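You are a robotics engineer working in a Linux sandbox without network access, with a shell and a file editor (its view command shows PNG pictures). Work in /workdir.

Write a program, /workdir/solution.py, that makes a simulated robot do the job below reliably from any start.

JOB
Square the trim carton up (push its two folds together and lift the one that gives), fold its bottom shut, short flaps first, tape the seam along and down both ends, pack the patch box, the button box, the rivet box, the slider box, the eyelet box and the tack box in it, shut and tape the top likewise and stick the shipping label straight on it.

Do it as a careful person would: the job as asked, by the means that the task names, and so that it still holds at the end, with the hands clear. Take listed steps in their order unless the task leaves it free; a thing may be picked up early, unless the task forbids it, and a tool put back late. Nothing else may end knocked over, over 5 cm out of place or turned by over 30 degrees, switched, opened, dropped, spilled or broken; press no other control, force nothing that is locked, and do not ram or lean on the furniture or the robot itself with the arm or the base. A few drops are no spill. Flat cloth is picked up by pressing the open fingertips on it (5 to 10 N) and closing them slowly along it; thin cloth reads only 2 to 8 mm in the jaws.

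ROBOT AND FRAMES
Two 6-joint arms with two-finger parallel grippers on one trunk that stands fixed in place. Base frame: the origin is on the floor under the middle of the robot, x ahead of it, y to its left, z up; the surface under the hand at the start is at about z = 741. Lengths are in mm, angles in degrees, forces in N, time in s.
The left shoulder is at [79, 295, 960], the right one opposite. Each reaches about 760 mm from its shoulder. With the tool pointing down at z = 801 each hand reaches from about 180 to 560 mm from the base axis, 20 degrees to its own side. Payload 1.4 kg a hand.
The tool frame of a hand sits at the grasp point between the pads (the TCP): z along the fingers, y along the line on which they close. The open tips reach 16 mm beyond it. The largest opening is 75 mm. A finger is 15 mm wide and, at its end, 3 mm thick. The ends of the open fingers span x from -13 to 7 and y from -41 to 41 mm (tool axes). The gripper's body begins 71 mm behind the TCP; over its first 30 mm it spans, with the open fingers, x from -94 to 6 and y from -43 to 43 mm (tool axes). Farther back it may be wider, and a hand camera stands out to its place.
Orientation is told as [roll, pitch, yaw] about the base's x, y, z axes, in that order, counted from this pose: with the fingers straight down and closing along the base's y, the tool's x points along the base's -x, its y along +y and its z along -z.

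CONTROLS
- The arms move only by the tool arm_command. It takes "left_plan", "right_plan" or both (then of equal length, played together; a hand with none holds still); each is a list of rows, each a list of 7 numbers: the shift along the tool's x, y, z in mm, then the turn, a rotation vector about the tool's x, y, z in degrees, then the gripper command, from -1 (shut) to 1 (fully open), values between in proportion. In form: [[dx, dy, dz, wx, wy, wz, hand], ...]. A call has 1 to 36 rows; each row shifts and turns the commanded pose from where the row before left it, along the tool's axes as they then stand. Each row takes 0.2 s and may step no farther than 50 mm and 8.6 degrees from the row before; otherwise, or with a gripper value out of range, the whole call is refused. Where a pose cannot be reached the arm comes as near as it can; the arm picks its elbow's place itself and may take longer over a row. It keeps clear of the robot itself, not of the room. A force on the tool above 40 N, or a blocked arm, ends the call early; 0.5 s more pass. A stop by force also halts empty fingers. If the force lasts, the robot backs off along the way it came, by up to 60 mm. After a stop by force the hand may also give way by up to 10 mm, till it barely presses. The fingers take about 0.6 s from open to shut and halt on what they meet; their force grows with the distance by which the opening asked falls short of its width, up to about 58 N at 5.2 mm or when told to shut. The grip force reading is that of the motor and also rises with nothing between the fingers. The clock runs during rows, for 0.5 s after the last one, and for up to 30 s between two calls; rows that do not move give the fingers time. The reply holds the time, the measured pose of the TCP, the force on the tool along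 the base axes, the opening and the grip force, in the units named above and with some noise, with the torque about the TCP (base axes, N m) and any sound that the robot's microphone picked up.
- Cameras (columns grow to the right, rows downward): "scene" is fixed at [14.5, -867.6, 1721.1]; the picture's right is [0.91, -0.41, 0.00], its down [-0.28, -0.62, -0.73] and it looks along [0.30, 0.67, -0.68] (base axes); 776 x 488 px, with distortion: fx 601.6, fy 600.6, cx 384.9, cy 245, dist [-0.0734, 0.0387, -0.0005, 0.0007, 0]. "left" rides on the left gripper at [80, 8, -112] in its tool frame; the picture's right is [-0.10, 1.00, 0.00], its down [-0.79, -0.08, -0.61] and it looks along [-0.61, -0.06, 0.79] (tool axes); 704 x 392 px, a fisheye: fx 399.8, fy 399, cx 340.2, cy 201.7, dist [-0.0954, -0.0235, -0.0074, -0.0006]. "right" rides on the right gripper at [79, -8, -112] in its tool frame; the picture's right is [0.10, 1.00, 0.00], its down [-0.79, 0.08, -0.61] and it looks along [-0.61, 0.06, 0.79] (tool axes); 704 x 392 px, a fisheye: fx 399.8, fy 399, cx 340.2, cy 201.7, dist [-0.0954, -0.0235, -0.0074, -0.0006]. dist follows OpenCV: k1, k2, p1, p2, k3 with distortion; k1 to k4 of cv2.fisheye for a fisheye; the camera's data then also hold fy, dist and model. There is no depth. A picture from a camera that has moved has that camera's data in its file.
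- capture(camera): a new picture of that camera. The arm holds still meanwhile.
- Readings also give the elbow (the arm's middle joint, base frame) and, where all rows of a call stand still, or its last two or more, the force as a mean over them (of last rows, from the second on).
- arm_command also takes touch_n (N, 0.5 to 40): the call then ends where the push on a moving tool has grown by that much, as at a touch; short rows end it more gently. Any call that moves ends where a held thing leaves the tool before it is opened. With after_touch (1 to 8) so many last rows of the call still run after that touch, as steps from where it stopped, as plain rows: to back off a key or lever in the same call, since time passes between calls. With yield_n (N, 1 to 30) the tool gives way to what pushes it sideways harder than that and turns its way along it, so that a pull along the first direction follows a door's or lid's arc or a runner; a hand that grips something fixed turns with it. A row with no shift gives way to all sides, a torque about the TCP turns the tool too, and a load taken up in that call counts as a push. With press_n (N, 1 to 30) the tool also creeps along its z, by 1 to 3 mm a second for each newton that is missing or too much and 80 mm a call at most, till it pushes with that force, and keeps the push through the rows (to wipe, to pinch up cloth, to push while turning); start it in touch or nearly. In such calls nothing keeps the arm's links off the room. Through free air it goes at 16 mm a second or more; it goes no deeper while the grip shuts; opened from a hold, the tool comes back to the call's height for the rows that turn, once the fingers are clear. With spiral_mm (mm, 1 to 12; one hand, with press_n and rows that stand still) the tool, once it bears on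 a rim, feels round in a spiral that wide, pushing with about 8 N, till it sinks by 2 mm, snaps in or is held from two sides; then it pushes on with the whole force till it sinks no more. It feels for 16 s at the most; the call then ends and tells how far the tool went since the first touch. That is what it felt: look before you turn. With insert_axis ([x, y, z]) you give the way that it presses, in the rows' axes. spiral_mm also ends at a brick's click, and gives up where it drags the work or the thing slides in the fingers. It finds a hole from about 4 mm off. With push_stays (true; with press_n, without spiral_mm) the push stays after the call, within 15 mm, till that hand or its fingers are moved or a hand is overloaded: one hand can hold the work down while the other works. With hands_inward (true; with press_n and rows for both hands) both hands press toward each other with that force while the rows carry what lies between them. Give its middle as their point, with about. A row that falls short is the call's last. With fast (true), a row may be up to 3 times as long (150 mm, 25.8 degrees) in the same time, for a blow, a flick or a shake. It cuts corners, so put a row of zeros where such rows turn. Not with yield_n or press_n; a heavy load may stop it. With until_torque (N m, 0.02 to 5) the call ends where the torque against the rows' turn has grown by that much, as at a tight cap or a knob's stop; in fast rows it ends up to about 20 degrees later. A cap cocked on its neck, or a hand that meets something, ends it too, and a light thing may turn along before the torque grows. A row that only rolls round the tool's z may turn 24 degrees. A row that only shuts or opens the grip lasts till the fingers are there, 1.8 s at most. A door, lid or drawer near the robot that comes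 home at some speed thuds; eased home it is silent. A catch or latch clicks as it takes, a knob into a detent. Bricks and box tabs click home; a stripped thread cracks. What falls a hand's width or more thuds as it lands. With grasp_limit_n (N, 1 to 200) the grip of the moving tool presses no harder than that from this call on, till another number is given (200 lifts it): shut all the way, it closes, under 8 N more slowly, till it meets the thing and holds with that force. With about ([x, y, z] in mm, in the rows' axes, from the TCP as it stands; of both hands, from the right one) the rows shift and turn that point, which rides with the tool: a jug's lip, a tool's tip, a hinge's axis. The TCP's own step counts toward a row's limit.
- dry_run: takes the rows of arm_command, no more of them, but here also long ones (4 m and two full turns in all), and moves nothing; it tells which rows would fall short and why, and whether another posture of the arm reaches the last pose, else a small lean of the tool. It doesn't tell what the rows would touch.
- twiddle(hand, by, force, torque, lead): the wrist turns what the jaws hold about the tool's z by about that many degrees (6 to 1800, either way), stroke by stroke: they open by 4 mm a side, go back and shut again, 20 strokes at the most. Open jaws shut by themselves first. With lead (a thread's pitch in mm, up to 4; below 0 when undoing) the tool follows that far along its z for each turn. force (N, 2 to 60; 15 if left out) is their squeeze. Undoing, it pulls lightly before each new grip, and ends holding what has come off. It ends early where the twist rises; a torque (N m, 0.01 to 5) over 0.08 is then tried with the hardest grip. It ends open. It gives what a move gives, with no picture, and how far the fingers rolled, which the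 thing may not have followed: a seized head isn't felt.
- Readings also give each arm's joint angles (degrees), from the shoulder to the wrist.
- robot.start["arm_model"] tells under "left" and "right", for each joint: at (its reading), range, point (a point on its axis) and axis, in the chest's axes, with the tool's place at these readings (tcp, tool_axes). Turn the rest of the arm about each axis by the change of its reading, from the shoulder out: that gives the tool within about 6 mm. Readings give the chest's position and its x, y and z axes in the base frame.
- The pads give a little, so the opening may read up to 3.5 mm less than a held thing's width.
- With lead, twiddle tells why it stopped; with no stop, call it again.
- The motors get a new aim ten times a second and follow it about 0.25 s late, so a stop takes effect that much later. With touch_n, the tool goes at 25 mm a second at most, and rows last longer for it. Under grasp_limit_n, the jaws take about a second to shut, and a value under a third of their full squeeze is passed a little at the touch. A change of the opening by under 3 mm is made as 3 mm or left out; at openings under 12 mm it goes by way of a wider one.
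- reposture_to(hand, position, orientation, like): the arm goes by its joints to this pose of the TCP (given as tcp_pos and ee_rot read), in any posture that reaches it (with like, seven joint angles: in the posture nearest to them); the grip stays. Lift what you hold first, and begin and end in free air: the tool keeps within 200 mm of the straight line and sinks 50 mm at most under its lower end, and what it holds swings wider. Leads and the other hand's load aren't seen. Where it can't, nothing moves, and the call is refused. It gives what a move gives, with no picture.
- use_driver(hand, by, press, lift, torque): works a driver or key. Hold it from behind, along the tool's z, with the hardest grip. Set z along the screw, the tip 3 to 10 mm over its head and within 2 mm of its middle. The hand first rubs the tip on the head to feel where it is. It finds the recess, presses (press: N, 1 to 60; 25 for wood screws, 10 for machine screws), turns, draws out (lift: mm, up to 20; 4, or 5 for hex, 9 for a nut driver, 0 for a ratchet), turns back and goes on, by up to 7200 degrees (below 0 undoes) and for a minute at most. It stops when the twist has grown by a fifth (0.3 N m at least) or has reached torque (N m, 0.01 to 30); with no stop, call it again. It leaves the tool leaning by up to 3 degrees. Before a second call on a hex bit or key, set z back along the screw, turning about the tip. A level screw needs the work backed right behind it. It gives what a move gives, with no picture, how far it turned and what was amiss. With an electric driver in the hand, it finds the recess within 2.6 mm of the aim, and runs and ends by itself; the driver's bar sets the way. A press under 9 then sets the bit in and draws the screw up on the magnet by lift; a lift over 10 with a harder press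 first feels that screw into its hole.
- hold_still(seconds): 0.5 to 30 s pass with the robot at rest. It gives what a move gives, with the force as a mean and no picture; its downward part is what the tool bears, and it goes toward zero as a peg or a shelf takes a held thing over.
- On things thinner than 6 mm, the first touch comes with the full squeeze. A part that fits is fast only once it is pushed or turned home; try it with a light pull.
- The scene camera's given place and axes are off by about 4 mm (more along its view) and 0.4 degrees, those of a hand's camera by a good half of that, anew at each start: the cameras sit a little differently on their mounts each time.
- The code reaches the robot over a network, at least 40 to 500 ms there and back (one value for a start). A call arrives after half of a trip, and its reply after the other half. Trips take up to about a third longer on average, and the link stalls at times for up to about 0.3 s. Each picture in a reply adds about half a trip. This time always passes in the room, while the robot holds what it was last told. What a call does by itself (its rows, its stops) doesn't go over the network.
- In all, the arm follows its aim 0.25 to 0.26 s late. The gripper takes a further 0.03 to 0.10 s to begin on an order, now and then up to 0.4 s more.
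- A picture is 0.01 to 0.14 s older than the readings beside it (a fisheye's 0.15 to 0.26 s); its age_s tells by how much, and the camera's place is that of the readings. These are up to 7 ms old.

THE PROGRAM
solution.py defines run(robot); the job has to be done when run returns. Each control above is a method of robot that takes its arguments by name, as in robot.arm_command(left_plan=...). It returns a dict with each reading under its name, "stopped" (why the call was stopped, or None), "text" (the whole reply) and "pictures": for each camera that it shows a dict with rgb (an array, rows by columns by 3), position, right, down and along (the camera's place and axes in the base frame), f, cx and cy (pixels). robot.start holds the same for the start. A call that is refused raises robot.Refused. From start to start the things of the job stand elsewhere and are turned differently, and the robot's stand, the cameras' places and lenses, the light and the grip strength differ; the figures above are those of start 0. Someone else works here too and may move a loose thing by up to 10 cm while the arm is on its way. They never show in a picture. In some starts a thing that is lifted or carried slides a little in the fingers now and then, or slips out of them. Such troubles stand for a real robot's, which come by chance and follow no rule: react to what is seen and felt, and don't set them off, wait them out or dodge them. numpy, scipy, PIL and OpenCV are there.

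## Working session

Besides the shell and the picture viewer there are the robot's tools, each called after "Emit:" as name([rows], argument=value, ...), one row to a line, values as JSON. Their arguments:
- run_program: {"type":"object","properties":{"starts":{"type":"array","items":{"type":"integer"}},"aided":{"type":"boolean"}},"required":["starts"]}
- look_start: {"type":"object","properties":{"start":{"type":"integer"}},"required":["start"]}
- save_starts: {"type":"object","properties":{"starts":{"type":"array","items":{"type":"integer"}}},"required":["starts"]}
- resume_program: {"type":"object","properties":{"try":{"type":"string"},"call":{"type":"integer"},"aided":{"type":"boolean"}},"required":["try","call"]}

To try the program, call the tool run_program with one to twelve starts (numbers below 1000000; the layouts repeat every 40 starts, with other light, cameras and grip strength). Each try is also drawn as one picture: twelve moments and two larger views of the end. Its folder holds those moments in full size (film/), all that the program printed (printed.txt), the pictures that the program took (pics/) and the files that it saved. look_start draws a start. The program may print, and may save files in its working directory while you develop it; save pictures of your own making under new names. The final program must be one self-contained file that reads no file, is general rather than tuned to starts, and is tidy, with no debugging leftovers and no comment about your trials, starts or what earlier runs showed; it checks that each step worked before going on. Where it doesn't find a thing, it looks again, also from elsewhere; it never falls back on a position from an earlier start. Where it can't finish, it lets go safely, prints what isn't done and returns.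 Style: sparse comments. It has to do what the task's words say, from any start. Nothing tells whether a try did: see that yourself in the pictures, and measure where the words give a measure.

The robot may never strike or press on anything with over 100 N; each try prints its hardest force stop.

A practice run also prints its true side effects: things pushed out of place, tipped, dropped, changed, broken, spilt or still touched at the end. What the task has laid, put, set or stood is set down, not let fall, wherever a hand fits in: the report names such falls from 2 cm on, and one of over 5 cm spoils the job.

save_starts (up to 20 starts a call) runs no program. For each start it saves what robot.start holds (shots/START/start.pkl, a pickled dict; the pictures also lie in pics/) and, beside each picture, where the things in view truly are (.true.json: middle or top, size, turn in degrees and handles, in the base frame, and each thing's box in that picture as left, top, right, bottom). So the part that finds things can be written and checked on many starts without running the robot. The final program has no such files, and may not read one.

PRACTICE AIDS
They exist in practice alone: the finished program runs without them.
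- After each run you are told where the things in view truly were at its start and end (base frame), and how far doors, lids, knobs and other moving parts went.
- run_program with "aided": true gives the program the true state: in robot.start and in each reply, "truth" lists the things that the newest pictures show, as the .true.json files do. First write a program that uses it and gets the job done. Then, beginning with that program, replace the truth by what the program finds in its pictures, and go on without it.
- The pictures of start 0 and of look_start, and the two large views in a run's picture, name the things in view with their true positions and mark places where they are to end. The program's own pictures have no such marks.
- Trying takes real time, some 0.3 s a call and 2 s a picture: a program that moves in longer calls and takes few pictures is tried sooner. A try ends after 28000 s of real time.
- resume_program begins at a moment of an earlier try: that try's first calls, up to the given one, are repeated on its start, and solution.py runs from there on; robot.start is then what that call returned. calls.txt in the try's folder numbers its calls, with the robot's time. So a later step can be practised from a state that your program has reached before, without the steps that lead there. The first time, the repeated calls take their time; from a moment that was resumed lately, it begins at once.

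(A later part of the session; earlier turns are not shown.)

View /workdir/runs/056_start3/film.png

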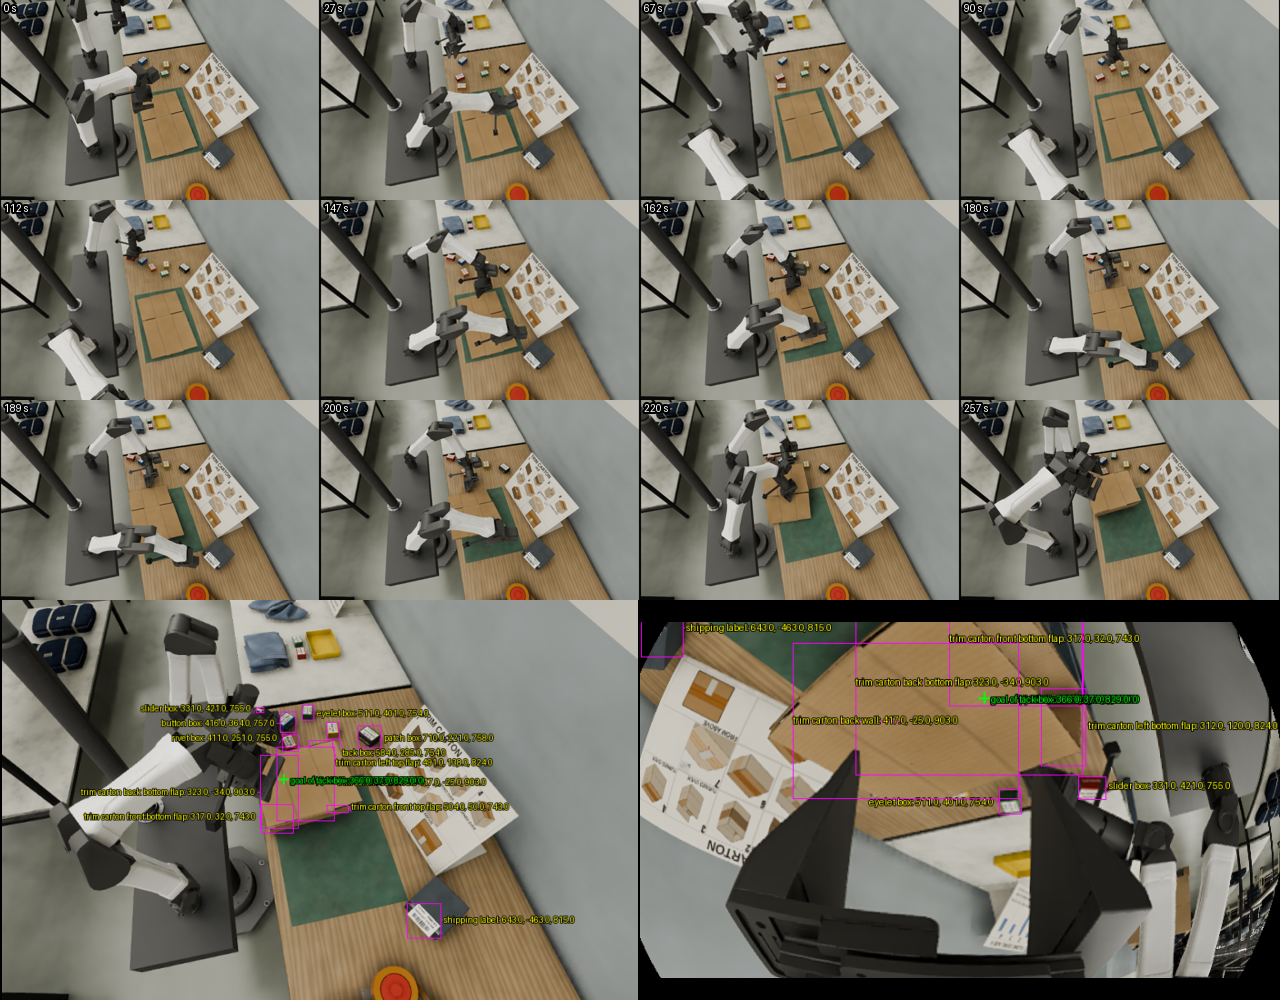

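```bash
cd /workdir && python3 - <<'E'
import pickle,glob
for f in sorted(glob.glob('runs/056_start3/see_*')):
    k,vs,a=pickle.load(open(f,'rb'))
    T={n:t for v in vs for n,t in v['truth'].items()}
    print(f[-18:], T.get('rivet box',{}).get('centre'), T.get('rivet box',{}).get('yaw'))
E
ls runs/056_start3/pics | head -8; python3 vw.py 56:3 5 1.0 "(250,90,540,400)" "*range(-28,-4)"
```

```text
see_030_survey.pkl [369.0, 121.0, 755.0] -10.0
t3/see_033_box.pkl [369.0, 121.0, 755.0] -10.0
t3/see_043_box.pkl [473.0, 280.0, 755.0] -75.0
t3/see_045_box.pkl [473.0, 280.0, 755.0] -75.0
t3/see_056_box.pkl [473.0, 280.0, 755.0] -75.0
t3/see_058_box.pkl [473.0, 280.0, 755.0] -75.0
t3/see_070_box.pkl [473.0, 280.0, 755.0] -75.0
see_090_carton.pkl [411.0, 244.0, 755.0] -76.0
see_129_carton.pkl [411.0, 251.0, 755.0] -80.0
see_136_carton.pkl [411.0, 251.0, 755.0] -80.0
000_left.json
000_left.png
000_right.json
000_right.png
000_scene.json
000_scene.png
002_left.json
002_left.pngTraceback (most recent call last):
  File "/workdir/vw.py", line 10, in <module>
    fs=[f for f in fs if sel in f] if sel.isalpha() else [fs[i] for i in eval(sel+',')]
                                                                         ~~~~^^^^^^^^^
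  File "<string>", line 1
    *range(-28,-4),
    ^
SyntaxError: invalid syntax
```

View /workdir/tmp/m.png

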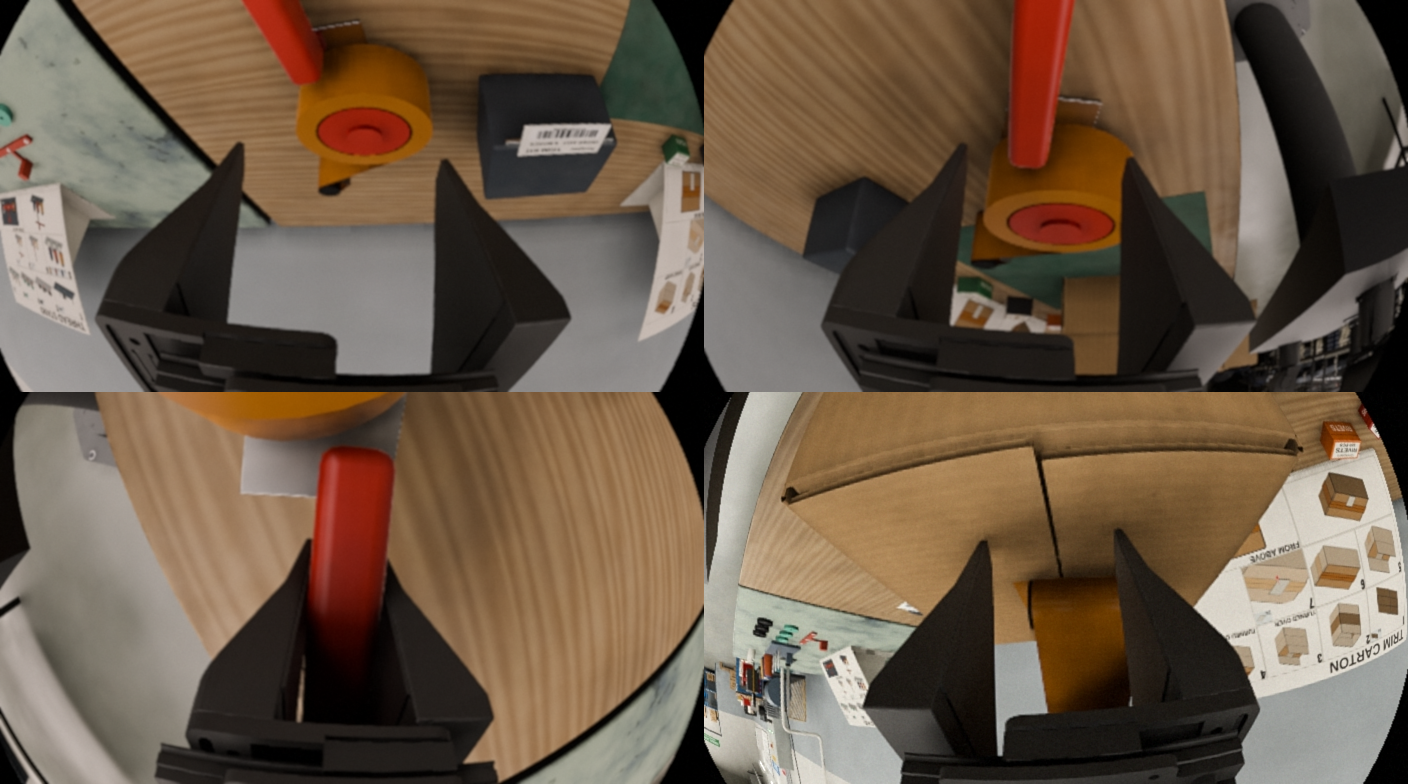

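```bash
cd /workdir; sed -i "s/eval(sel+',')/eval('['+sel+']')/" vw.py && python3 vw.py 56:3 5 1.0 "(250,90,540,400)" "*range(-30,-5)"
```

```text
(no output)
```

View /workdir/tmp/m.png

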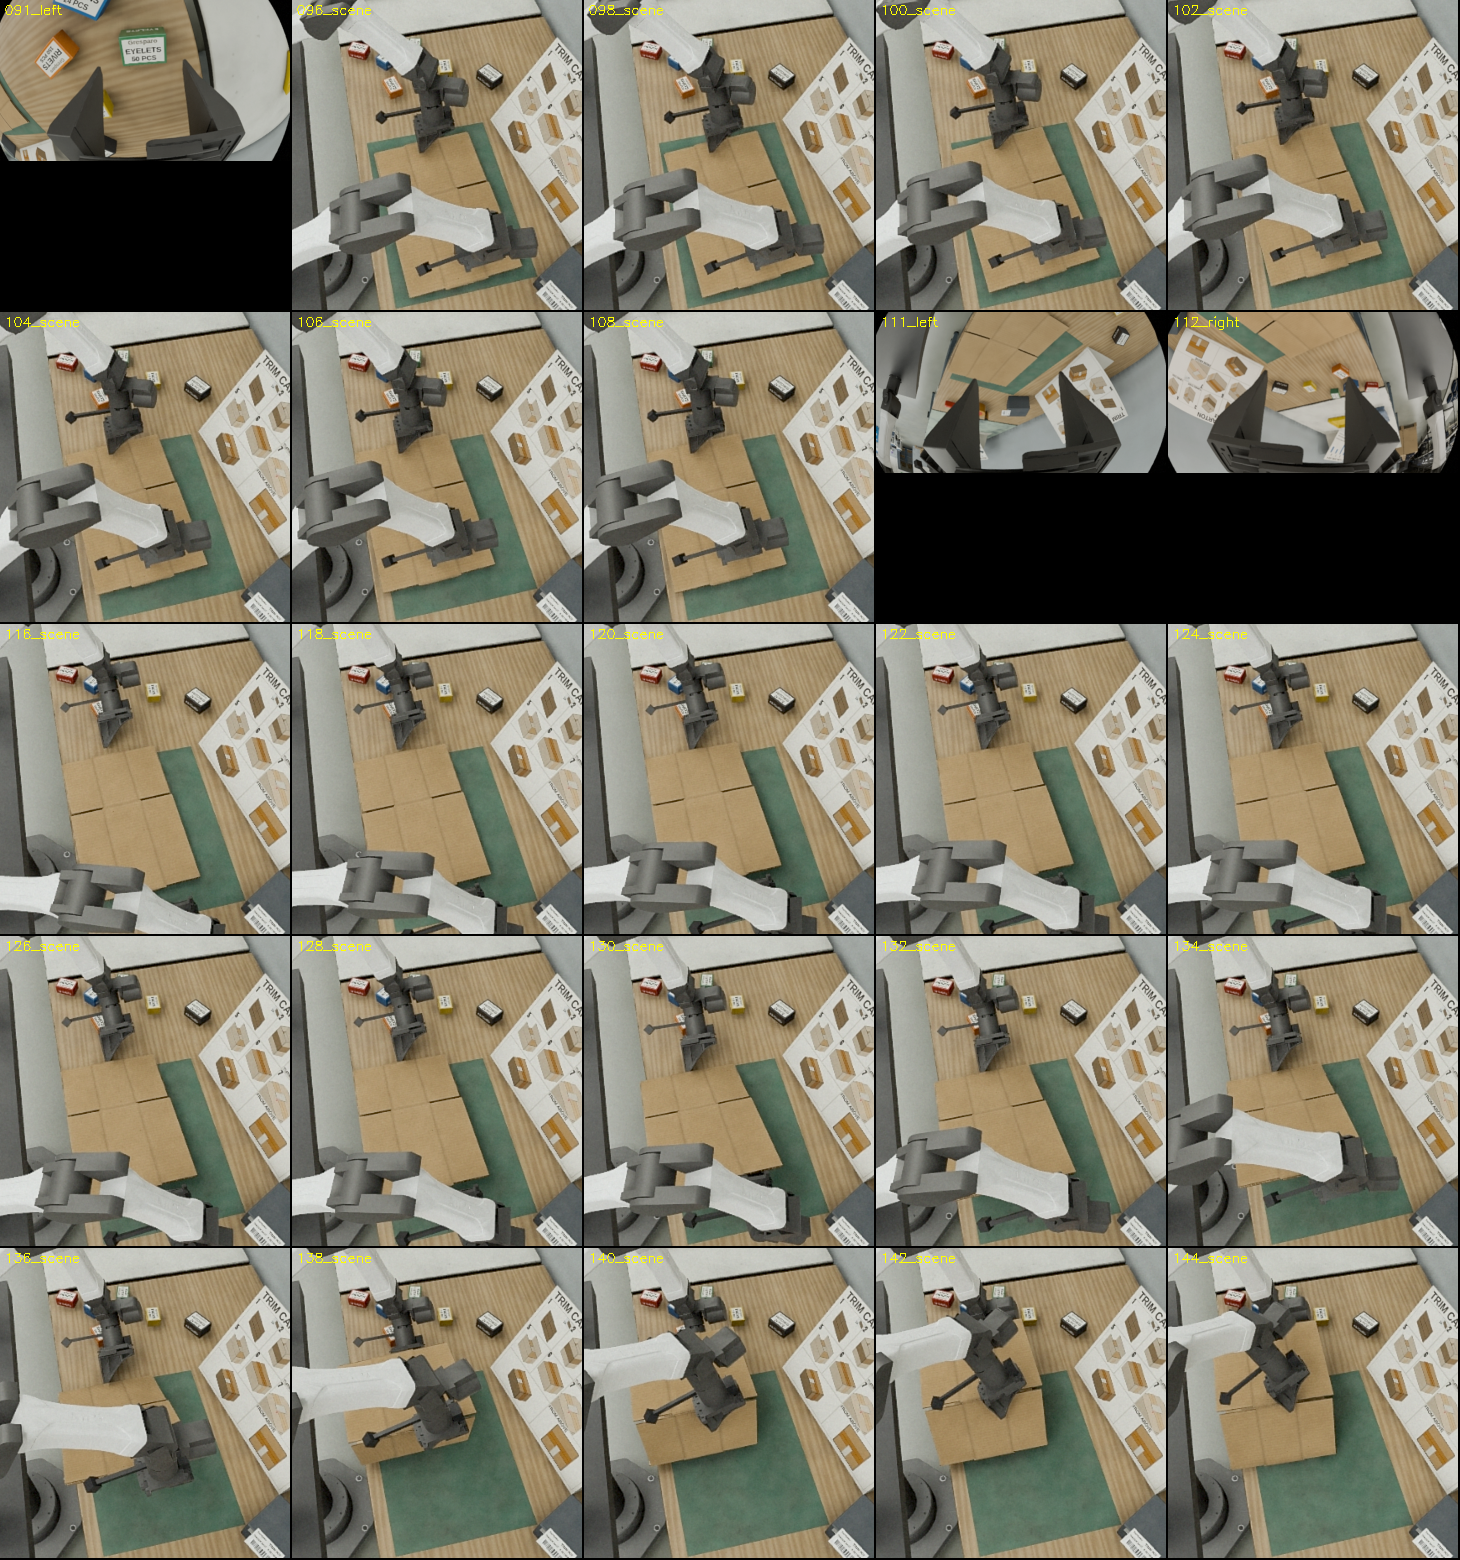

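```bash
cd /workdir && cat > tmp/w1.py <<'E'
exec(open('/workdir/tmp/env.py').read())
job=world(0); a=job.arms
def cam_of(s,q):
    p,R=a.kin[s].chain(q)[:2]; pic=a.last['pictures'][s]; c=Cam(pic); p0,R0=a.reading(s)
    c.p,c.R=p+R@(R0.T@(c.p-p0)),R@R0.T@c.R; return c,p
c,p=cam_of('left',WATCH); print('watch',I(c.p),I(p),I(c.R[:,2]*100),[I(c.project(V(400,0,z))) for z in (745,845,930,1010)])
for at in (V(400,-80,745),V(400,0,830),V(385,0,930)):
  print(at)
  for eye in [V(x,y,z) for z in (1150,1250,1320) for x in (200,260,320) for y in (110,180)]:
    for spin in (0,):
        q=a.gaze('left',eye,at,spin)
        if q is None: continue
        c,p=cam_of('left',q)
        a.room['carton']=Carton((0,0,0),upright(0)).rested((385,0),upright(0)).panels()
        print('  ',I(eye),spin,I(q),'tcp',I(p),'m %.0f cl %.0f'%(a.kin['left'].margin(q),a.clearance({'left':q,'right':q},SIDES)))
E
python3 tmp/w1.py
```

```text
watch 209,241,1132 277,143,1063 51,-73,-46 ['347,35', '353,92', '358,159', '365,240']
[400. -80. 745.]
   200,110,1150 0 52,16,67,85,92,8 tcp 268,34,1058 m 1 cl -58
   200,180,1150 0 46,1,83,79,88,-6 tcp 260,89,1066 m 7 cl -12
   260,180,1150 0 42,12,72,83,85,-19 tcp 303,84,1061 m 3 cl -24
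[400.   0. 830.]
   200,110,1150 0 47,15,69,84,94,18 tcp 287,53,1060 m 2 cl -41
   200,180,1150 0 43,1,83,78,90,1 tcp 277,100,1068 m 8 cl 14
   260,180,1150 0 39,13,70,83,87,-13 tcp 317,93,1060 m 3 cl -10
[385.   0. 930.]
   200,110,1150 0 49,10,71,77,97,17 tcp 296,44,1077 m 9 cl -37
   200,180,1150 0 43,-4,85,71,90,-1 tcp 282,89,1088 m 15 cl 10
   260,180,1150 0 39,8,74,76,84,-15 tcp 320,79,1078 m 10 cl -16
   320,180,1150 0 37,20,60,84,80,-32 tcp 351,72,1070 m 2 cl -30
```

```bash
cd /workdir && python3 - <<'E'
import re
def sub(f,a,b):
    s=open(f).read(); assert a in s,(f,a); open(f,'w').write(s.replace(a,b))
sub('src/e_grips.py','''    ARC = ((30, 32, 0), (45, 18, 0), (60, 6, -5), (75, -5, -10), (90, -15, -17), (102, -24, -23), (112, -28, -28))''',
'''    ARC = ((32, 14, 0), (45, 7, 0), (60, 0, -5), (75, -8, -10), (90, -16, -17), (102, -24, -23), (112, -28, -28))''')
sub('src/e_grips.py','''    def right_fold(self, off, h=1):
        return self.finger(2 * SHORT + off, h, 46)
''','''    def right_fold(self, off, h=1):
        return self.finger(2 * SHORT + off, h, np.interp(h, (10, 60), (46, 22)))
''')
sub('src/e_grips.py','self.right_fold(20, 45), *(','self.right_fold(20, 45), self.right_fold(-14, 65), *(')
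sub('src/f_job.py','''        flat = both(plan.left_fold(0), plan.right_fold(-14, 45), 6)
        for push in range(9, 34, 3):
            if both(plan.left_fold(0), plan.right_fold(-14, 50), push, step=5) < flat - 7:
                break
''','''        flat = both(plan.left_fold(0), plan.right_fold(-16, 65), 8)
        for push in range(12, 37, 3):
            if both(plan.left_fold(0), plan.right_fold(-16, 65), push, step=5) < flat - 7:
                break
''')
sub('src/f_job.py','''            both(plan.left_fold(0, roll=-54), plan.arc(*row), 4.5, (6, np.interp(row[0], (30, 75, 112), (-1.5, 0, 4))))
''','''            torque = min(850, 26 * row[0])
            push = torque * (LONG + SHORT * cos(row[0])) / (2 * LONG * SHORT * sin(row[0]))
            both(plan.left_fold(0, roll=-54), plan.arc(*row), push, (6, torque / (2 * LONG)))
''')
sub('src/f_job.py','''        arms.go(step=14, **poses([(carton, 0, 10) for carton in clamp.way]))
''','''        note("clamped", self, clamp=clamp)
        for k in (0, 1, 4, 7, 10):
            arms.go(step=14, **poses([(carton, 0, 10) for carton in clamp.way[k:k + (3 if k else 1)]]))
            note("carry %d" % k, self, clamp=clamp)
''')
sub('src/f_job.py','return spot[1] < (295 if spot[0] < 470 else 250 if spot[0] < 600 else 190)','return spot[1] < np.interp(spot[0], (520, 660), (300, 190))')
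sub('devlib.py','def note(text, job=None, *frame, roller=None, cams=()):','def note(text, job=None, *frame, roller=None, cams=(), clamp=None):')
sub('devlib.py','''        if roller is not None:''','''        if clamp:
            for s in SIDES: text += " | %s %s F %s" % (s[0], I(a.point(s, TIP)), I(a.force(s, TIP)))
        if roller is not None:''')
E
cat > t1.py <<'E'
def run(robot):
    play(mkjob(robot), 0)
E
./allmock.sh "$(seq 0 19)"; ./report.sh "$(seq 0 19)" 3 'load-carton|cam-carton5=[3-9]( l:arm-carton7=[0-9])?$'
```

```text
-- 0: mock ok, 930 s (cpu 17)  sh5 [400.  -95.  746.8] 0 room 23 [50 49]#123 clamped[6 6]#134 clamped[27 30]#251 clamped[27 28]#262 clamped[14 14]#273 clamped[10 11]#284 clamped
-- 1: mock ok, 910 s (cpu 17)  sh4 [370.  -95.  746.8] 0 room 23 [49 49]#109 clamped[6 6]#120 clamped[27 30]#237 clamped[27 28]#248 clamped[14 14]#259 clamped[10 11]#270 clamped
! #219 arm/load=17
! #220 arm/load=17
! #221 arm/load=17
-- 2: mock ok, 883 s (cpu 16)  sh3 [355.  -95.  746.8] 0 room 23 [48 48]#109 clamped[6 6]#120 clamped[27 30]#237 clamped[27 28]#248 clamped[14 14]#259 clamped[10 11]#270 clamped
-- 3: mock ok, 930 s (cpu 16)  sh6 [400.  -95.  746.8] 0 room 23 [50 49]#109 clamped[6 6]#120 clamped[27 30]#237 clamped[27 28]#248 clamped[14 14]#259 clamped[10 11]#270 clamped
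! #307 l:cam-table0=7
! #308 l:cam-table0=7
! #309 l:cam-table0=7
-- 4: mock ok, 956 s (cpu 17)  sh7 [400.  -95.  746.8] 0 room 23 [50 49]#135 clamped[6 6]#146 clamped[27 30]#263 clamped[27 28]#274 clamped[14 14]#285 clamped[10 11]#296 clamped
! #78 l:load-boxes3=0
! #79 l:load-boxes3=0
! #127 l:body-boxes3=5
-- 5: mock ok, 871 s (cpu 16)  sh3 [385.  -95.  746.8] 0 room 23 [49 49]#85 clamped[6 6]#96 clamped[27 30]#213 clamped[27 28]#224 clamped[14 14]#235 clamped[10 11]#246 clamped
! #1 l:joint=5
-- 6: Failed: the tack box stays in the way clear_work_area> sh4 [385.  -95.  746.8] 0 room 23 
-- 7: mock ok, 937 s (cpu 17)  sh6 [385.  -95.  746.8] 0 room 23 [50 49]#123 clamped[6 6]#134 clamped[27 30]#251 clamped[27 28]#262 clamped[14 14]#273 clamped[10 11]#284 clamped
-- 8: Failed: the hands cannot carry the carton from where it is tip_over>bring> sh5 [ 310.  -110.   746.8] 0 room 23 [41 41]#135 clamped[-0  6]
! #35 r:finger-fixed0=5
! #85 l:finger-leaflet0=7
-- 9: mock ok, 925 s (cpu 16)  sh5 [370.  -95.  746.8] 0 room 23 [49 49]#135 clamped[6 6]#146 clamped[27 30]#263 clamped[27 28]#274 clamped[14 14]#285 clamped[10 12]#296 clamped
! #127 l:body-boxes5=8
-- 10: mock ok, 919 s (cpu 17)  sh4 [ 400.  -110.   746.8] 0 room 22 [50 48]#123 clamped[6 6]#134 clamped[27 30]#251 clamped[27 28]#262 clamped[14 14]#273 clamped[10 11]#285 clamped
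! #97 r:body-feeder0=8
! #98 r:body-feeder0=7
-- 11: mock ok, 880 s (cpu 17)  sh3 [ 310.  -110.   746.8] 0 room 23 [41 41]#110 clamped[6 6]#122 clamped[21 30]#239 clamped[27 28]#250 clamped[14 14]#261 clamped[10 11]#272 clamped
! #200 r:load-leaflet2=3
! #201 r:load-leaflet2=7
! #445 r:load-leaflet2=1 r:load-leaflet1=-22
-- 12: mock ok, 974 s (cpu 18)  sh7 [370.  -95.  746.8] 0 room 23 [49 49]#160 clamped[6 6]#171 clamped[27 30]#288 clamped[27 28]#299 clamped[14 14]#310 clamped[10 11]#321 clamped
! #35 l:finger-boxes1=4
! #85 r:finger-boxes0=6
! #110 l:finger-leaflet0=6
-- 13: mock ok, 922 s (cpu 17)  sh5 [370.  -95.  746.8] 0 room 23 [49 49]#98 clamped[6 6]#109 clamped[27 30]#226 clamped[27 28]#237 clamped[14 14]#248 clamped[10 11]#259 clamped
! #90 l:body-boxes4=0
-- 14: mock ok, 929 s (cpu 16)  sh5 [ 310.  -110.   746.8] 0 room 23 [41 41]#123 clamped[6 6]#134 clamped[27 30]#251 clamped[27 28]#262 clamped[14 14]#273 clamped[10 11]#284 clamped
! #61 l:finger-leaflet0=4
! #84 l:cam-fixed0=5
! #85 l:cam-fixed0=3
-- 15: mock ok, 929 s (cpu 17)  sh6 [400.  -95.  746.8] 0 room 23 [50 49]#135 clamped[6 6]#146 clamped[27 30]#263 clamped[27 28]#274 clamped[14 14]#285 clamped[10 11]#296 clamped
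! #35 l:cam-fixed0=5
! #36 l:cam-fixed0=5
! #37 l:cam-fixed0=5
-- 16: mock ok, 934 s (cpu 17)  sh5 [340.  -95.  746.8] 0 room 22 [47 47]#123 clamped[6 6]#134 clamped[27 30]#251 clamped[27 28]#262 clamped[14 14]#273 clamped[10 11]#284 clamped
! #115 l:body-boxes4=8
-- 17: mock ok, 926 s (cpu 17)  sh5 [400.  -95.  746.8] 0 room 23 [50 49]#122 clamped[6 6]#133 clamped[27 30]#250 clamped[27 27]#261 clamped[14 14]#272 clamped[10 12]#283 clamped
! #72 l:finger-leaflet0=8
-- 18: mock ok, 882 s (cpu 16)  sh3 [ 325.  -110.   746.8] 0 room 24 [45 45]#110 clamped[6 6]#121 clamped[27 29]#238 clamped[27 28]#249 clamped[14 14]#260 clamped[10 11]#271 clamped
! #61 l:finger-leaflet0=7
! #62 l:finger-leaflet0=7
-- 19: mock ok, 922 s (cpu 17)  sh5 [400.  -95.  746.8] 0 room 23 [50 49]#136 clamped[6 6]#147 clamped[27 30]#264 clamped[27 28]#275 clamped[14 14]#286 clamped[10 11]#297 clamped
! #128 l:body-boxes4=0
```

```bash
cd /workdir && cat > t2.py <<'E'
def run(robot):
    global SPY
    job = mkjob(robot)
    play(job, 0, 1)
    SPY = True
    play(job, 2, 3)
E
NOMOCK=1 python3 mk.py t2.py
```

```text
(no output)
```

Emit:
run_program(starts=[3,1,5,18,2], aided=true)

```text
start 3: the program ran to its end; ended at 293 s after 156 calls; force stops 0; side effects: none; picture: runs/057_start3/film.png
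truly, at the start (base frame, mm): trim carton middle [462.0, -82.0, 743.0], turned -87.0 degrees; patch box middle [710.0, 221.0, 758.0], turned -60.0 degrees; trim carton inside top [417.0, -84.0, 829.0], turned -87.0 degrees; button box middle [416.0, 364.0, 757.0], turned 39.0 degrees; rivet box middle [369.0, 121.0, 755.0], turned -10.0 degrees; slider box middle [369.0, 206.0, 755.0], turned -163.0 degrees; eyelet box middle [551.0, 203.0, 754.0], turned 8.0 degrees; tack box middle [584.0, 285.0, 754.0], turned -96.0 degrees; shipping label middle [643.0, -463.0, 815.0], turned -63.0 degrees; trim carton front bottom flap middle [368.0, -87.0, 743.0], turned to 0.0 degrees (shut 90.0, open 0.0); trim carton left bottom flap middle [370.0, -52.0, 750.0], turned to 0.0 degrees (shut 90.0, open 0.0); trim carton back bottom flap middle [377.0, -257.0, 753.0], turned to 0.0 degrees (shut 90.0, open 0.0); trim carton left wall middle [460.0, -47.0, 750.0], turned to 2.0 degrees (shut 90.0, open 0.0); trim carton back wall middle [471.0, -252.0, 753.0], turned to 178.0 degrees (shut 90.0, open 0.0); trim carton left top flap middle [550.0, -42.0, 750.0], turned to 0.0 degrees (shut 90.0, open 0.0); trim carton front top flap middle [556.0, -77.0, 743.0], turned to 0.0 degrees (shut 90.0, open 0.0)
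truly, at the end (base frame, mm): trim carton middle [291.0, 1.0, 876.0], turned -89.0 degrees; patch box middle [710.0, 221.0, 758.0], turned -60.0 degrees; trim carton inside top [377.0, 2.0, 922.0], turned -89.0 degrees; button box middle [416.0, 364.0, 757.0], turned 39.0 degrees; rivet box middle [331.0, 422.0, 755.0], turned -30.0 degrees; slider box middle [512.0, 400.0, 755.0], turned -75.0 degrees; eyelet box middle [492.0, 300.0, 754.0], turned 104.0 degrees; tack box middle [584.0, 285.0, 754.0], turned -96.0 degrees; shipping label middle [643.0, -463.0, 815.0], turned -63.0 degrees; trim carton left bottom flap middle [375.0, 122.0, 967.0], turned to -0.0 degrees (shut 90.0, open 0.0); trim carton right bottom flap middle [380.0, -122.0, 967.0], turned to -0.2 degrees (shut 90.0, open 0.0); trim carton front bottom flap middle [291.0, 1.0, 970.0], turned to 0.7 degrees (shut 90.0, open 0.0); trim carton left wall middle [376.0, 122.0, 877.0], turned to 88.1 degrees (shut 90.0, open 0.0); trim carton right wall middle [380.0, -122.0, 877.0], turned to 88.1 degrees (shut 90.0, open 0.0); trim carton back bottom flap middle [464.0, -1.0, 971.0], turned to 0.1 degrees (shut 90.0, open 0.0); trim carton left top flap middle [376.0, 122.0, 787.0], turned to 0.0 degrees (shut 90.0, open 0.0)
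truly, parts that move: trim carton front bottom flap turns from 90 (shut) to 0 (open) degrees: 0 at the start, 0 to 0.7 on the way, 0.7 at the end; trim carton left bottom flap turns from 90 (shut) to 0 (open) degrees: 0 at the start, 0 to 0 on the way, -0 at the end; trim carton back bottom flap turns from 90 (shut) to 0 (open) degrees: 0 at the start, 0 to 0.1 on the way, 0.1 at the end; trim carton left wall turns from 90 (shut) to 0 (open) degrees: 2 at the start, 2 to 135 on the way, 88.1 at the end; trim carton back wall turns from 90 (shut) to 0 (open) degrees: 178 at the start, 45 to 178 on the way, 91.9 at the end; trim carton left top flap turns from 90 (shut) to 0 (open) degrees: 0 at the start, 0 to 0 on the way, 0 at the end; trim carton front top flap turns from 90 (shut) to 0 (open) degrees: 0 at the start, 0 to 0.9 on the way, 0.9 at the end; trim carton back top flap turns from 90 (shut) to 0 (open) degrees: 0 at the start, 0 to 0.1 on the way, 0.1 at the end

start 1: the program ran to its end; ended at 247 s after 159 calls; force stops 0; side effects: none; picture: runs/057_start1/film.png
truly, at the start (base frame, mm): trim carton middle [342.0, -19.0, 743.0], turned -97.0 degrees; patch box middle [456.0, 438.0, 758.0], turned -52.0 degrees; trim carton inside top [298.0, -14.0, 829.0], turned -97.0 degrees; button box middle [512.0, 243.0, 757.0], turned -115.0 degrees; rivet box middle [247.0, 388.0, 755.0], turned -45.0 degrees; slider box middle [533.0, 341.0, 755.0], turned -175.0 degrees; eyelet box middle [378.0, 281.0, 754.0], turned -123.0 degrees; tack box middle [584.0, -9.0, 754.0], turned 135.0 degrees; shipping label middle [567.0, -272.0, 815.0], turned -91.0 degrees; trim carton front bottom flap middle [249.0, -8.0, 743.0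], turned to 0.0 degrees (shut 90.0, open 0.0); trim carton left bottom flap middle [257.0, 26.0, 750.0], turned to 0.0 degrees (shut 90.0, open 0.0); trim carton back bottom flap middle [229.0, -177.0, 753.0], turned to 0.0 degrees (shut 90.0, open 0.0); trim carton left wall middle [347.0, 16.0, 750.0], turned to 2.0 degrees (shut 90.0, open 0.0); trim carton back wall middle [322.0, -188.0, 753.0], turned to 178.0 degrees (shut 90.0, open 0.0); trim carton front top flap middle [436.0, -30.0, 743.0], turned to 0.0 degrees (shut 90.0, open 0.0); trim carton left top flap middle [436.0, 5.0, 750.0], turned to 0.0 degrees (shut 90.0, open 0.0)
truly, at the end (base frame, mm): trim carton middle [291.0, 0.0, 877.0], turned -89.0 degrees; patch box middle [456.0, 438.0, 758.0], turned -52.0 degrees; trim carton inside top [378.0, 1.0, 922.0], turned -89.0 degrees; button box middle [372.0, 501.0, 757.0], turned 120.0 degrees; rivet box middle [247.0, 388.0, 755.0], turned -45.0 degrees; slider box middle [533.0, 341.0, 755.0], turned -175.0 degrees; eyelet box middle [432.0, 339.0, 754.0], turned 165.0 degrees; tack box middle [353.0, 401.0, 754.0], turned -90.0 degrees; shipping label middle [567.0, -272.0, 815.0], turned -91.0 degrees; trim carton left bottom flap middle [377.0, 121.0, 967.0], turned to 0.0 degrees (shut 90.0, open 0.0); trim carton right bottom flap middle [380.0, -123.0, 967.0], turned to -0.2 degrees (shut 90.0, open 0.0); trim carton front bottom flap middle [292.0, 0.0, 971.0], turned to 1.2 degrees (shut 90.0, open 0.0); trim carton left wall middle [377.0, 121.0, 877.0], turned to 88.4 degrees (shut 90.0, open 0.0); trim carton right wall middle [380.0, -123.0, 877.0], turned to 88.4 degrees (shut 90.0, open 0.0); trim carton back bottom flap middle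 [465.0, -2.0, 971.0], turned to 0.1 degrees (shut 90.0, open 0.0); trim carton left top flap middle [377.0, 120.0, 788.0], turned to 1.2 degrees (shut 90.0, open 0.0)
truly, parts that move: trim carton front bottom flap turns from 90 (shut) to 0 (open) degrees: 0 at the start, 0 to 1.3 on the way, 1.2 at the end; trim carton left bottom flap turns from 90 (shut) to 0 (open) degrees: 0 at the start, 0 to 0 on the way, 0 at the end; trim carton back bottom flap turns from 90 (shut) to 0 (open) degrees: 0 at the start, 0 to 0.1 on the way, 0.1 at the end; trim carton left wall turns from 90 (shut) to 0 (open) degrees: 2 at the start, 2 to 135 on the way, 88.4 at the end; trim carton back wall turns from 90 (shut) to 0 (open) degrees: 178 at the start, 45 to 178 on the way, 91.6 at the end; trim carton front top flap turns from 90 (shut) to 0 (open) degrees: 0 at the start, 0 to 0 on the way, 0 at the end; trim carton left top flap turns from 90 (shut) to 0 (open) degrees: 0 at the start, 0 to 4.3 on the way, 1.2 at the end; trim carton back top flap turns from 90 (shut) to 0 (open) degrees: 0 at the start, -0.4 to 0.2 on the way, -0.4 at the end

start 5: the program crashed; ended at 183 s after 114 calls; force stops 1, the hardest at 40 N; side effects: none; picture: runs/057_start5/film.png
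truly, at the start (base frame, mm): trim carton middle [466.0, 71.0, 743.0], turned -88.0 degrees; patch box middle [614.0, 432.0, 758.0], turned -42.0 degrees; trim carton inside top [421.0, 69.0, 829.0], turned -88.0 degrees; button box middle [502.0, 502.0, 757.0], turned -113.0 degrees; rivet box middle [321.0, 325.0, 755.0], turned 88.0 degrees; slider box middle [412.0, 406.0, 755.0], turned 147.0 degrees; eyelet box middle [521.0, 358.0, 754.0], turned -137.0 degrees; tack box middle [708.0, 171.0, 754.0], turned 140.0 degrees; shipping label middle [582.0, -309.0, 815.0], turned -83.0 degrees; trim carton back bottom flap middle [378.0, -102.0, 753.0], turned to 0.0 degrees (shut 90.0, open 0.0); trim carton front bottom flap middle [372.0, 68.0, 743.0], turned to 0.0 degrees (shut 90.0, open 0.0); trim carton left bottom flap middle [375.0, 103.0, 750.0], turned to 0.0 degrees (shut 90.0, open 0.0); trim carton back wall middle [472.0, -99.0, 753.0], turned to 178.0 degrees (shut 90.0, open 0.0); trim carton left wall middle [465.0, 106.0, 750.0], turned to 2.0 degrees (shut 90.0, open 0.0); trim carton back top flap middle [565.0, -96.0, 753.0], turned to 0.0 degrees (shut 90.0, open 0.0); trim carton front top flap middle [560.0, 74.0, 743.0], turned to 0.0 degrees (shut 90.0, open 0.0)
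truly, at the end (base frame, mm): trim carton middle [355.0, 93.0, 743.0], turned -94.0 degrees; patch box middle [614.0, 432.0, 758.0], turned -42.0 degrees; button box middle [502.0, 502.0, 757.0], turned -113.0 degrees; rivet box middle [321.0, 325.0, 755.0], turned 88.0 degrees; slider box middle [412.0, 406.0, 755.0], turned 147.0 degrees; eyelet box middle [580.0, 287.0, 754.0], turned -134.0 degrees; tack box middle [432.0, 304.0, 754.0], turned 135.0 degrees; shipping label middle [582.0, -309.0, 815.0], turned -83.0 degrees; trim carton left wall middle [360.0, 173.0, 820.0], turned to 60.5 degrees (shut 90.0, open 0.0); trim carton left bottom flap middle [270.0, 178.0, 820.0], turned to -0.0 degrees (shut 90.0, open 0.0); trim carton left top flap middle [449.0, 166.0, 819.0], turned to 1.3 degrees (shut 90.0, open 0.0); trim carton front bottom flap middle [261.0, 99.0, 743.0], turned to 0.2 degrees (shut 90.0, open 0.0); trim carton front top flap middle [448.0, 87.0, 743.0], turned to 0.4 degrees (shut 90.0, open 0.0); trim carton back wall middle [350.0, 10.0, 895.0], turned to 119.5 degrees (shut 90.0, open 0.0); trim carton back bottom flap middle [256.0, 15.0, 894.0], turned to 0.2 degrees (shut 90.0, open 0.0); trim carton back top flap middle [443.0, 4.0, 894.0], turned to 0.3 degrees (shut 90.0, open 0.0)
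truly, parts that move: trim carton back bottom flap turns from 90 (shut) to 0 (open) degrees: 0 at the start, 0 to 0.2 on the way, 0.2 at the end; trim carton front bottom flap turns from 90 (shut) to 0 (open) degrees: 0 at the start, 0 to 0.3 on the way, 0.2 at the end; trim carton left bottom flap turns from 90 (shut) to 0 (open) degrees: 0 at the start, 0 to 0 on the way, -0 at the end; trim carton back wall turns from 90 (shut) to 0 (open) degrees: 178 at the start, 60.7 to 178 on the way, 119.5 at the end; trim carton left wall turns from 90 (shut) to 0 (open) degrees: 2 at the start, 2 to 119.3 on the way, 60.5 at the end; trim carton back top flap turns from 90 (shut) to 0 (open) degrees: 0 at the start, 0 to 0.3 on the way, 0.3 at the end; trim carton front top flap turns from 90 (shut) to 0 (open) degrees: 0 at the start, 0 to 0.6 on the way, 0.4 at the end; trim carton left top flap turns from 90 (shut) to 0 (open) degrees: 0 at the start, 0 to 1.9 on the way, 1.3 at the end
Traceback (most recent call last):
  File "solution.py", line 1474, in run
    play(job, 2, 3)
    ~~~~^^^^^^^^^^^
  File "solution.py", line 1354, in play
    t = _time.time(); step(); REC.write(step=k)
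                      ~~~~^^
  File "solution.py", line 981, in stand_on_its_top
    self.bring((425, 0), lying(0))
    ~~~~~~~~~~^^^^^^^^^^^^^^^^^^^^
  File "solution.py", line 974, in bring
    self.carry(clamp)
    ~~~~~~~~~~^^^^^^^
  File "solution.py", line 958, in carry
    arms.travel(grip=SHUT, **{s: way[0] for s, way in poses([(clamp.start, 35, 0)]).items()})
    ~~~~~~~~~~~^^^^^^^^^^^^^^^^^^^^^^^^^^^^^^^^^^^^^^^^^^^^^^^^^^^^^^^^^^^^^^^^^^^^^^^^^^^^^^
  File "solution.py", line 467, in travel
    self.travel(speed, margin, grips[s], still, **{s: q})
    ~~~~~~~~~~~^^^^^^^^^^^^^^^^^^^^^^^^^^^^^^^^^^^^^^^^^^
  File "solution.py", line 471, in travel
    raise Failed("no free way for the arm")
<run_path>.Failed: no free way for the arm

start 18: the program crashed; ended at 95 s after 55 calls; force stops 0; side effects: patch box was let fall 3 cm into its place; picture: runs/057_start18/film.png
truly, at the start (base frame, mm): trim carton middle [313.0, 43.0, 743.0], turned -87.0 degrees; patch box middle [592.0, 93.0, 758.0], turned -125.0 degrees; trim carton inside top [268.0, 41.0, 829.0], turned -87.0 degrees; button box middle [339.0, 318.0, 757.0], turned 113.0 degrees; rivet box middle [425.0, 262.0, 755.0], turned 68.0 degrees; slider box middle [246.0, 385.0, 755.0], turned -112.0 degrees; eyelet box middle [523.0, 315.0, 754.0], turned -140.0 degrees; tack box middle [605.0, 199.0, 754.0], turned 75.0 degrees; shipping label middle [516.0, -362.0, 815.0], turned -82.0 degrees; trim carton back bottom flap middle [227.0, -132.0, 753.0], turned to 0.0 degrees (shut 90.0, open 0.0); trim carton back wall middle [321.0, -127.0, 753.0], turned to 178.0 degrees (shut 90.0, open 0.0); trim carton front bottom flap middle [219.0, 38.0, 743.0], turned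 to 0.0 degrees (shut 90.0, open 0.0); trim carton left bottom flap middle [221.0, 73.0, 750.0], turned to 0.0 degrees (shut 90.0, open 0.0); trim carton left wall middle [311.0, 78.0, 750.0], turned to 2.0 degrees (shut 90.0, open 0.0); trim carton back top flap middle [415.0, -123.0, 753.0], turned to 0.0 degrees (shut 90.0, open 0.0); trim carton front top flap middle [407.0, 47.0, 743.0], turned to 0.0 degrees (shut 90.0, open 0.0)
truly, at the end (base frame, mm): trim carton middle [313.0, 43.0, 743.0], turned -87.0 degrees; patch box middle [531.0, 133.0, 759.0], turned -146.0 degrees; button box middle [339.0, 318.0, 757.0], turned 113.0 degrees; rivet box middle [435.0, 381.0, 755.0], turned 15.0 degrees; slider box middle [246.0, 385.0, 755.0], turned -112.0 degrees; eyelet box middle [523.0, 315.0, 754.0], turned -140.0 degrees; tack box middle [605.0, 199.0, 754.0], turned 75.0 degrees; shipping label middle [516.0, -362.0, 815.0], turned -82.0 degrees; trim carton left top flap middle [401.0, 82.0, 750.0], turned to 0.0 degrees (shut 90.0, open 0.0); trim carton front top flap middle [407.0, 47.0, 743.0], turned to 0.0 degrees (shut 90.0, open 0.0); carton leaflet middle [750.0, 37.0, 873.0], turned -90.0 degrees; trim carton left wall middle [311.0, 78.0, 750.0], turned to 2.0 degrees (shut 90.0, open 0.0); red tape gun middle [432.0, -517.0, 769.0], turned -4.0 degrees; trim carton left bottom flap middle [221.0, 73.0, 750.0], turned to 0.0 degrees (shut 90.0, open 0.0); trim carton front bottom flap middle [219.0, 38.0, 743.0], turned to 0.0 degrees (shut 90.0, open 0.0); trim carton back top flap middle [415.0, -123.0, 753.0], turned to 0.0 degrees (shut 90.0, open 0.0)
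truly, parts that move: trim carton back bottom flap turns from 90 (shut) to 0 (open) degrees: 0 at the start, 0 to 0 on the way, 0 at the end; trim carton back wall turns from 90 (shut) to 0 (open) degrees: 178 at the start, 178 to 178 on the way, 178 at the end; trim carton front bottom flap turns from 90 (shut) to 0 (open) degrees: 0 at the start, 0 to 0 on the way, 0 at the end; trim carton left bottom flap turns from 90 (shut) to 0 (open) degrees: 0 at the start, 0 to 0 on the way, 0 at the end; trim carton left wall turns from 90 (shut) to 0 (open) degrees: 2 at the start, 2 to 2 on the way, 2 at the end; trim carton back top flap turns from 90 (shut) to 0 (open) degrees: 0 at the start, 0 to 0 on the way, 0 at the end; trim carton front top flap turns from 90 (shut) to 0 (open) degrees: 0 at the start, 0 to 0 on the way, 0 at the end; trim carton left top flap turns from 90 (shut) to 0 (open) degrees: 0 at the start, 0 to 0 on the way, 0 at the end
Traceback (most recent call last):
  File "solution.py", line 1472, in run
    play(job, 0, 1)
    ~~~~^^^^^^^^^^^
  File "solution.py", line 1354, in play
    t = _time.time(); step(); REC.write(step=k)
                      ~~~~^^
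  File "solution.py", line 1240, in make_room
    self.clear_work_area(must=False)
    ~~~~~~~~~~~~~~~~~~~~^^^^^^^^^^^^
  File "solution.py", line 1233, in clear_work_area
    if not names or not self.shift_one(names + self.neighbours(names) * must, in_work_area):
                        ~~~~~~~~~~~~~~^^^^^^^^^^^^^^^^^^^^^^^^^^^^^^^^^^^^^^^^^^^^^^^^^^^^^
  File "solution.py", line 1211, in shift_one
    self.set_down(plan[0], name, self.pick(plan[0], name, plan[1]), plan[2])
    ~~~~~~~~~~~~~^^^^^^^^^^^^^^^^^^^^^^^^^^^^^^^^^^^^^^^^^^^^^^^^^^^^^^^^^^^
  File "solution.py", line 1222, in set_down
    arms.travel(**{s: raised(pose, 65)})
    ~~~~~~~~~~~^^^^^^^^^^^^^^^^^^^^^^^^^
  File "solution.py", line 480, in travel
    raise Failed("an arm was stopped on its way")
<run_path>.Failed: an arm was stopped on its way

start 2: the program ran to its end; ended at 267 s after 156 calls; force stops 0; side effects: none; picture: runs/057_start2/film.png
truly, at the start (base frame, mm): trim carton middle [453.0, 23.0, 743.0], turned -85.0 degrees; patch box middle [511.0, 215.0, 758.0], turned 114.0 degrees; trim carton inside top [408.0, 19.0, 829.0], turned -85.0 degrees; button box middle [377.0, 221.0, 757.0], turned -176.0 degrees; rivet box middle [315.0, 308.0, 755.0], turned 86.0 degrees; slider box middle [503.0, 320.0, 755.0], turned -102.0 degrees; eyelet box middle [622.0, 213.0, 754.0], turned -16.0 degrees; tack box middle [385.0, 351.0, 754.0], turned -140.0 degrees; shipping label middle [538.0, -352.0, 815.0], turned -94.0 degrees; trim carton front bottom flap middle [359.0, 15.0, 743.0], turned to 0.0 degrees (shut 90.0, open 0.0); trim carton left bottom flap middle [360.0, 51.0, 750.0], turned to 0.0 degrees (shut 90.0, open 0.0); trim carton back bottom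 flap middle [373.0, -154.0, 753.0], turned to 0.0 degrees (shut 90.0, open 0.0); trim carton right bottom flap middle [379.0, -189.0, 746.0], turned to -0.0 degrees (shut 90.0, open 0.0); trim carton left wall middle [450.0, 58.0, 750.0], turned to 2.0 degrees (shut 90.0, open 0.0); trim carton back wall middle [466.0, -146.0, 753.0], turned to 178.0 degrees (shut 90.0, open 0.0); trim carton right wall middle [469.0, -182.0, 746.0], turned to 2.0 degrees (shut 90.0, open 0.0)
truly, at the end (base frame, mm): trim carton middle [290.0, 1.0, 876.0], turned -88.0 degrees; patch box middle [493.0, 422.0, 758.0], turned -75.0 degrees; trim carton inside top [377.0, 4.0, 922.0], turned -88.0 degrees; button box middle [392.0, 464.0, 757.0], turned 120.0 degrees; rivet box middle [315.0, 308.0, 755.0], turned 86.0 degrees; slider box middle [503.0, 320.0, 755.0], turned -102.0 degrees; eyelet box middle [292.0, 501.0, 754.0], turned 60.0 degrees; tack box middle [385.0, 351.0, 754.0], turned -140.0 degrees; shipping label middle [538.0, -352.0, 815.0], turned -94.0 degrees; trim carton left bottom flap middle [373.0, 121.0, 967.0], turned to 0.1 degrees (shut 90.0, open 0.0); trim carton right bottom flap middle [380.0, -123.0, 967.0], turned to -0.4 degrees (shut 90.0, open 0.0); trim carton front bottom flap middle [291.0, 1.0, 970.0], turned to 1.1 degrees (shut 90.0, open 0.0); trim carton left wall middle [374.0, 121.0, 877.0], turned to 87.0 degrees (shut 90.0, open 0.0); trim carton right wall middle [381.0, -122.0, 877.0], turned to 87.0 degrees (shut 90.0, open 0.0); trim carton back bottom flap middle [463.0, -2.0, 971.0], turned to 0.2 degrees (shut 90.0, open 0.0); trim carton left top flap middle [374.0, 120.0, 787.0], turned to 1.2 degrees (shut 90.0, open 0.0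)
truly, parts that move: trim carton front bottom flap turns from 90 (shut) to 0 (open) degrees: 0 at the start, 0 to 1.1 on the way, 1.1 at the end; trim carton left bottom flap turns from 90 (shut) to 0 (open) degrees: 0 at the start, 0 to 0.1 on the way, 0.1 at the end; trim carton back bottom flap turns from 90 (shut) to 0 (open) degrees: 0 at the start, 0 to 0.2 on the way, 0.2 at the end; trim carton right bottom flap turns from 90 (shut) to 0 (open) degrees: -0 at the start, -0.5 to -0 on the way, -0.4 at the end; trim carton left wall turns from 90 (shut) to 0 (open) degrees: 2 at the start, 2 to 135 on the way, 87 at the end; trim carton back wall turns from 90 (shut) to 0 (open) degrees: 178 at the start, 45 to 178 on the way, 93 at the end; trim carton right wall turns from 90 (shut) to 0 (open) degrees: 2 at the start, 2 to 135 on the way, 87 at the end; trim carton back top flap turns from 90 (shut) to 0 (open) degrees: 0 at the start, 0 to 0 on the way, 0 at the end
```

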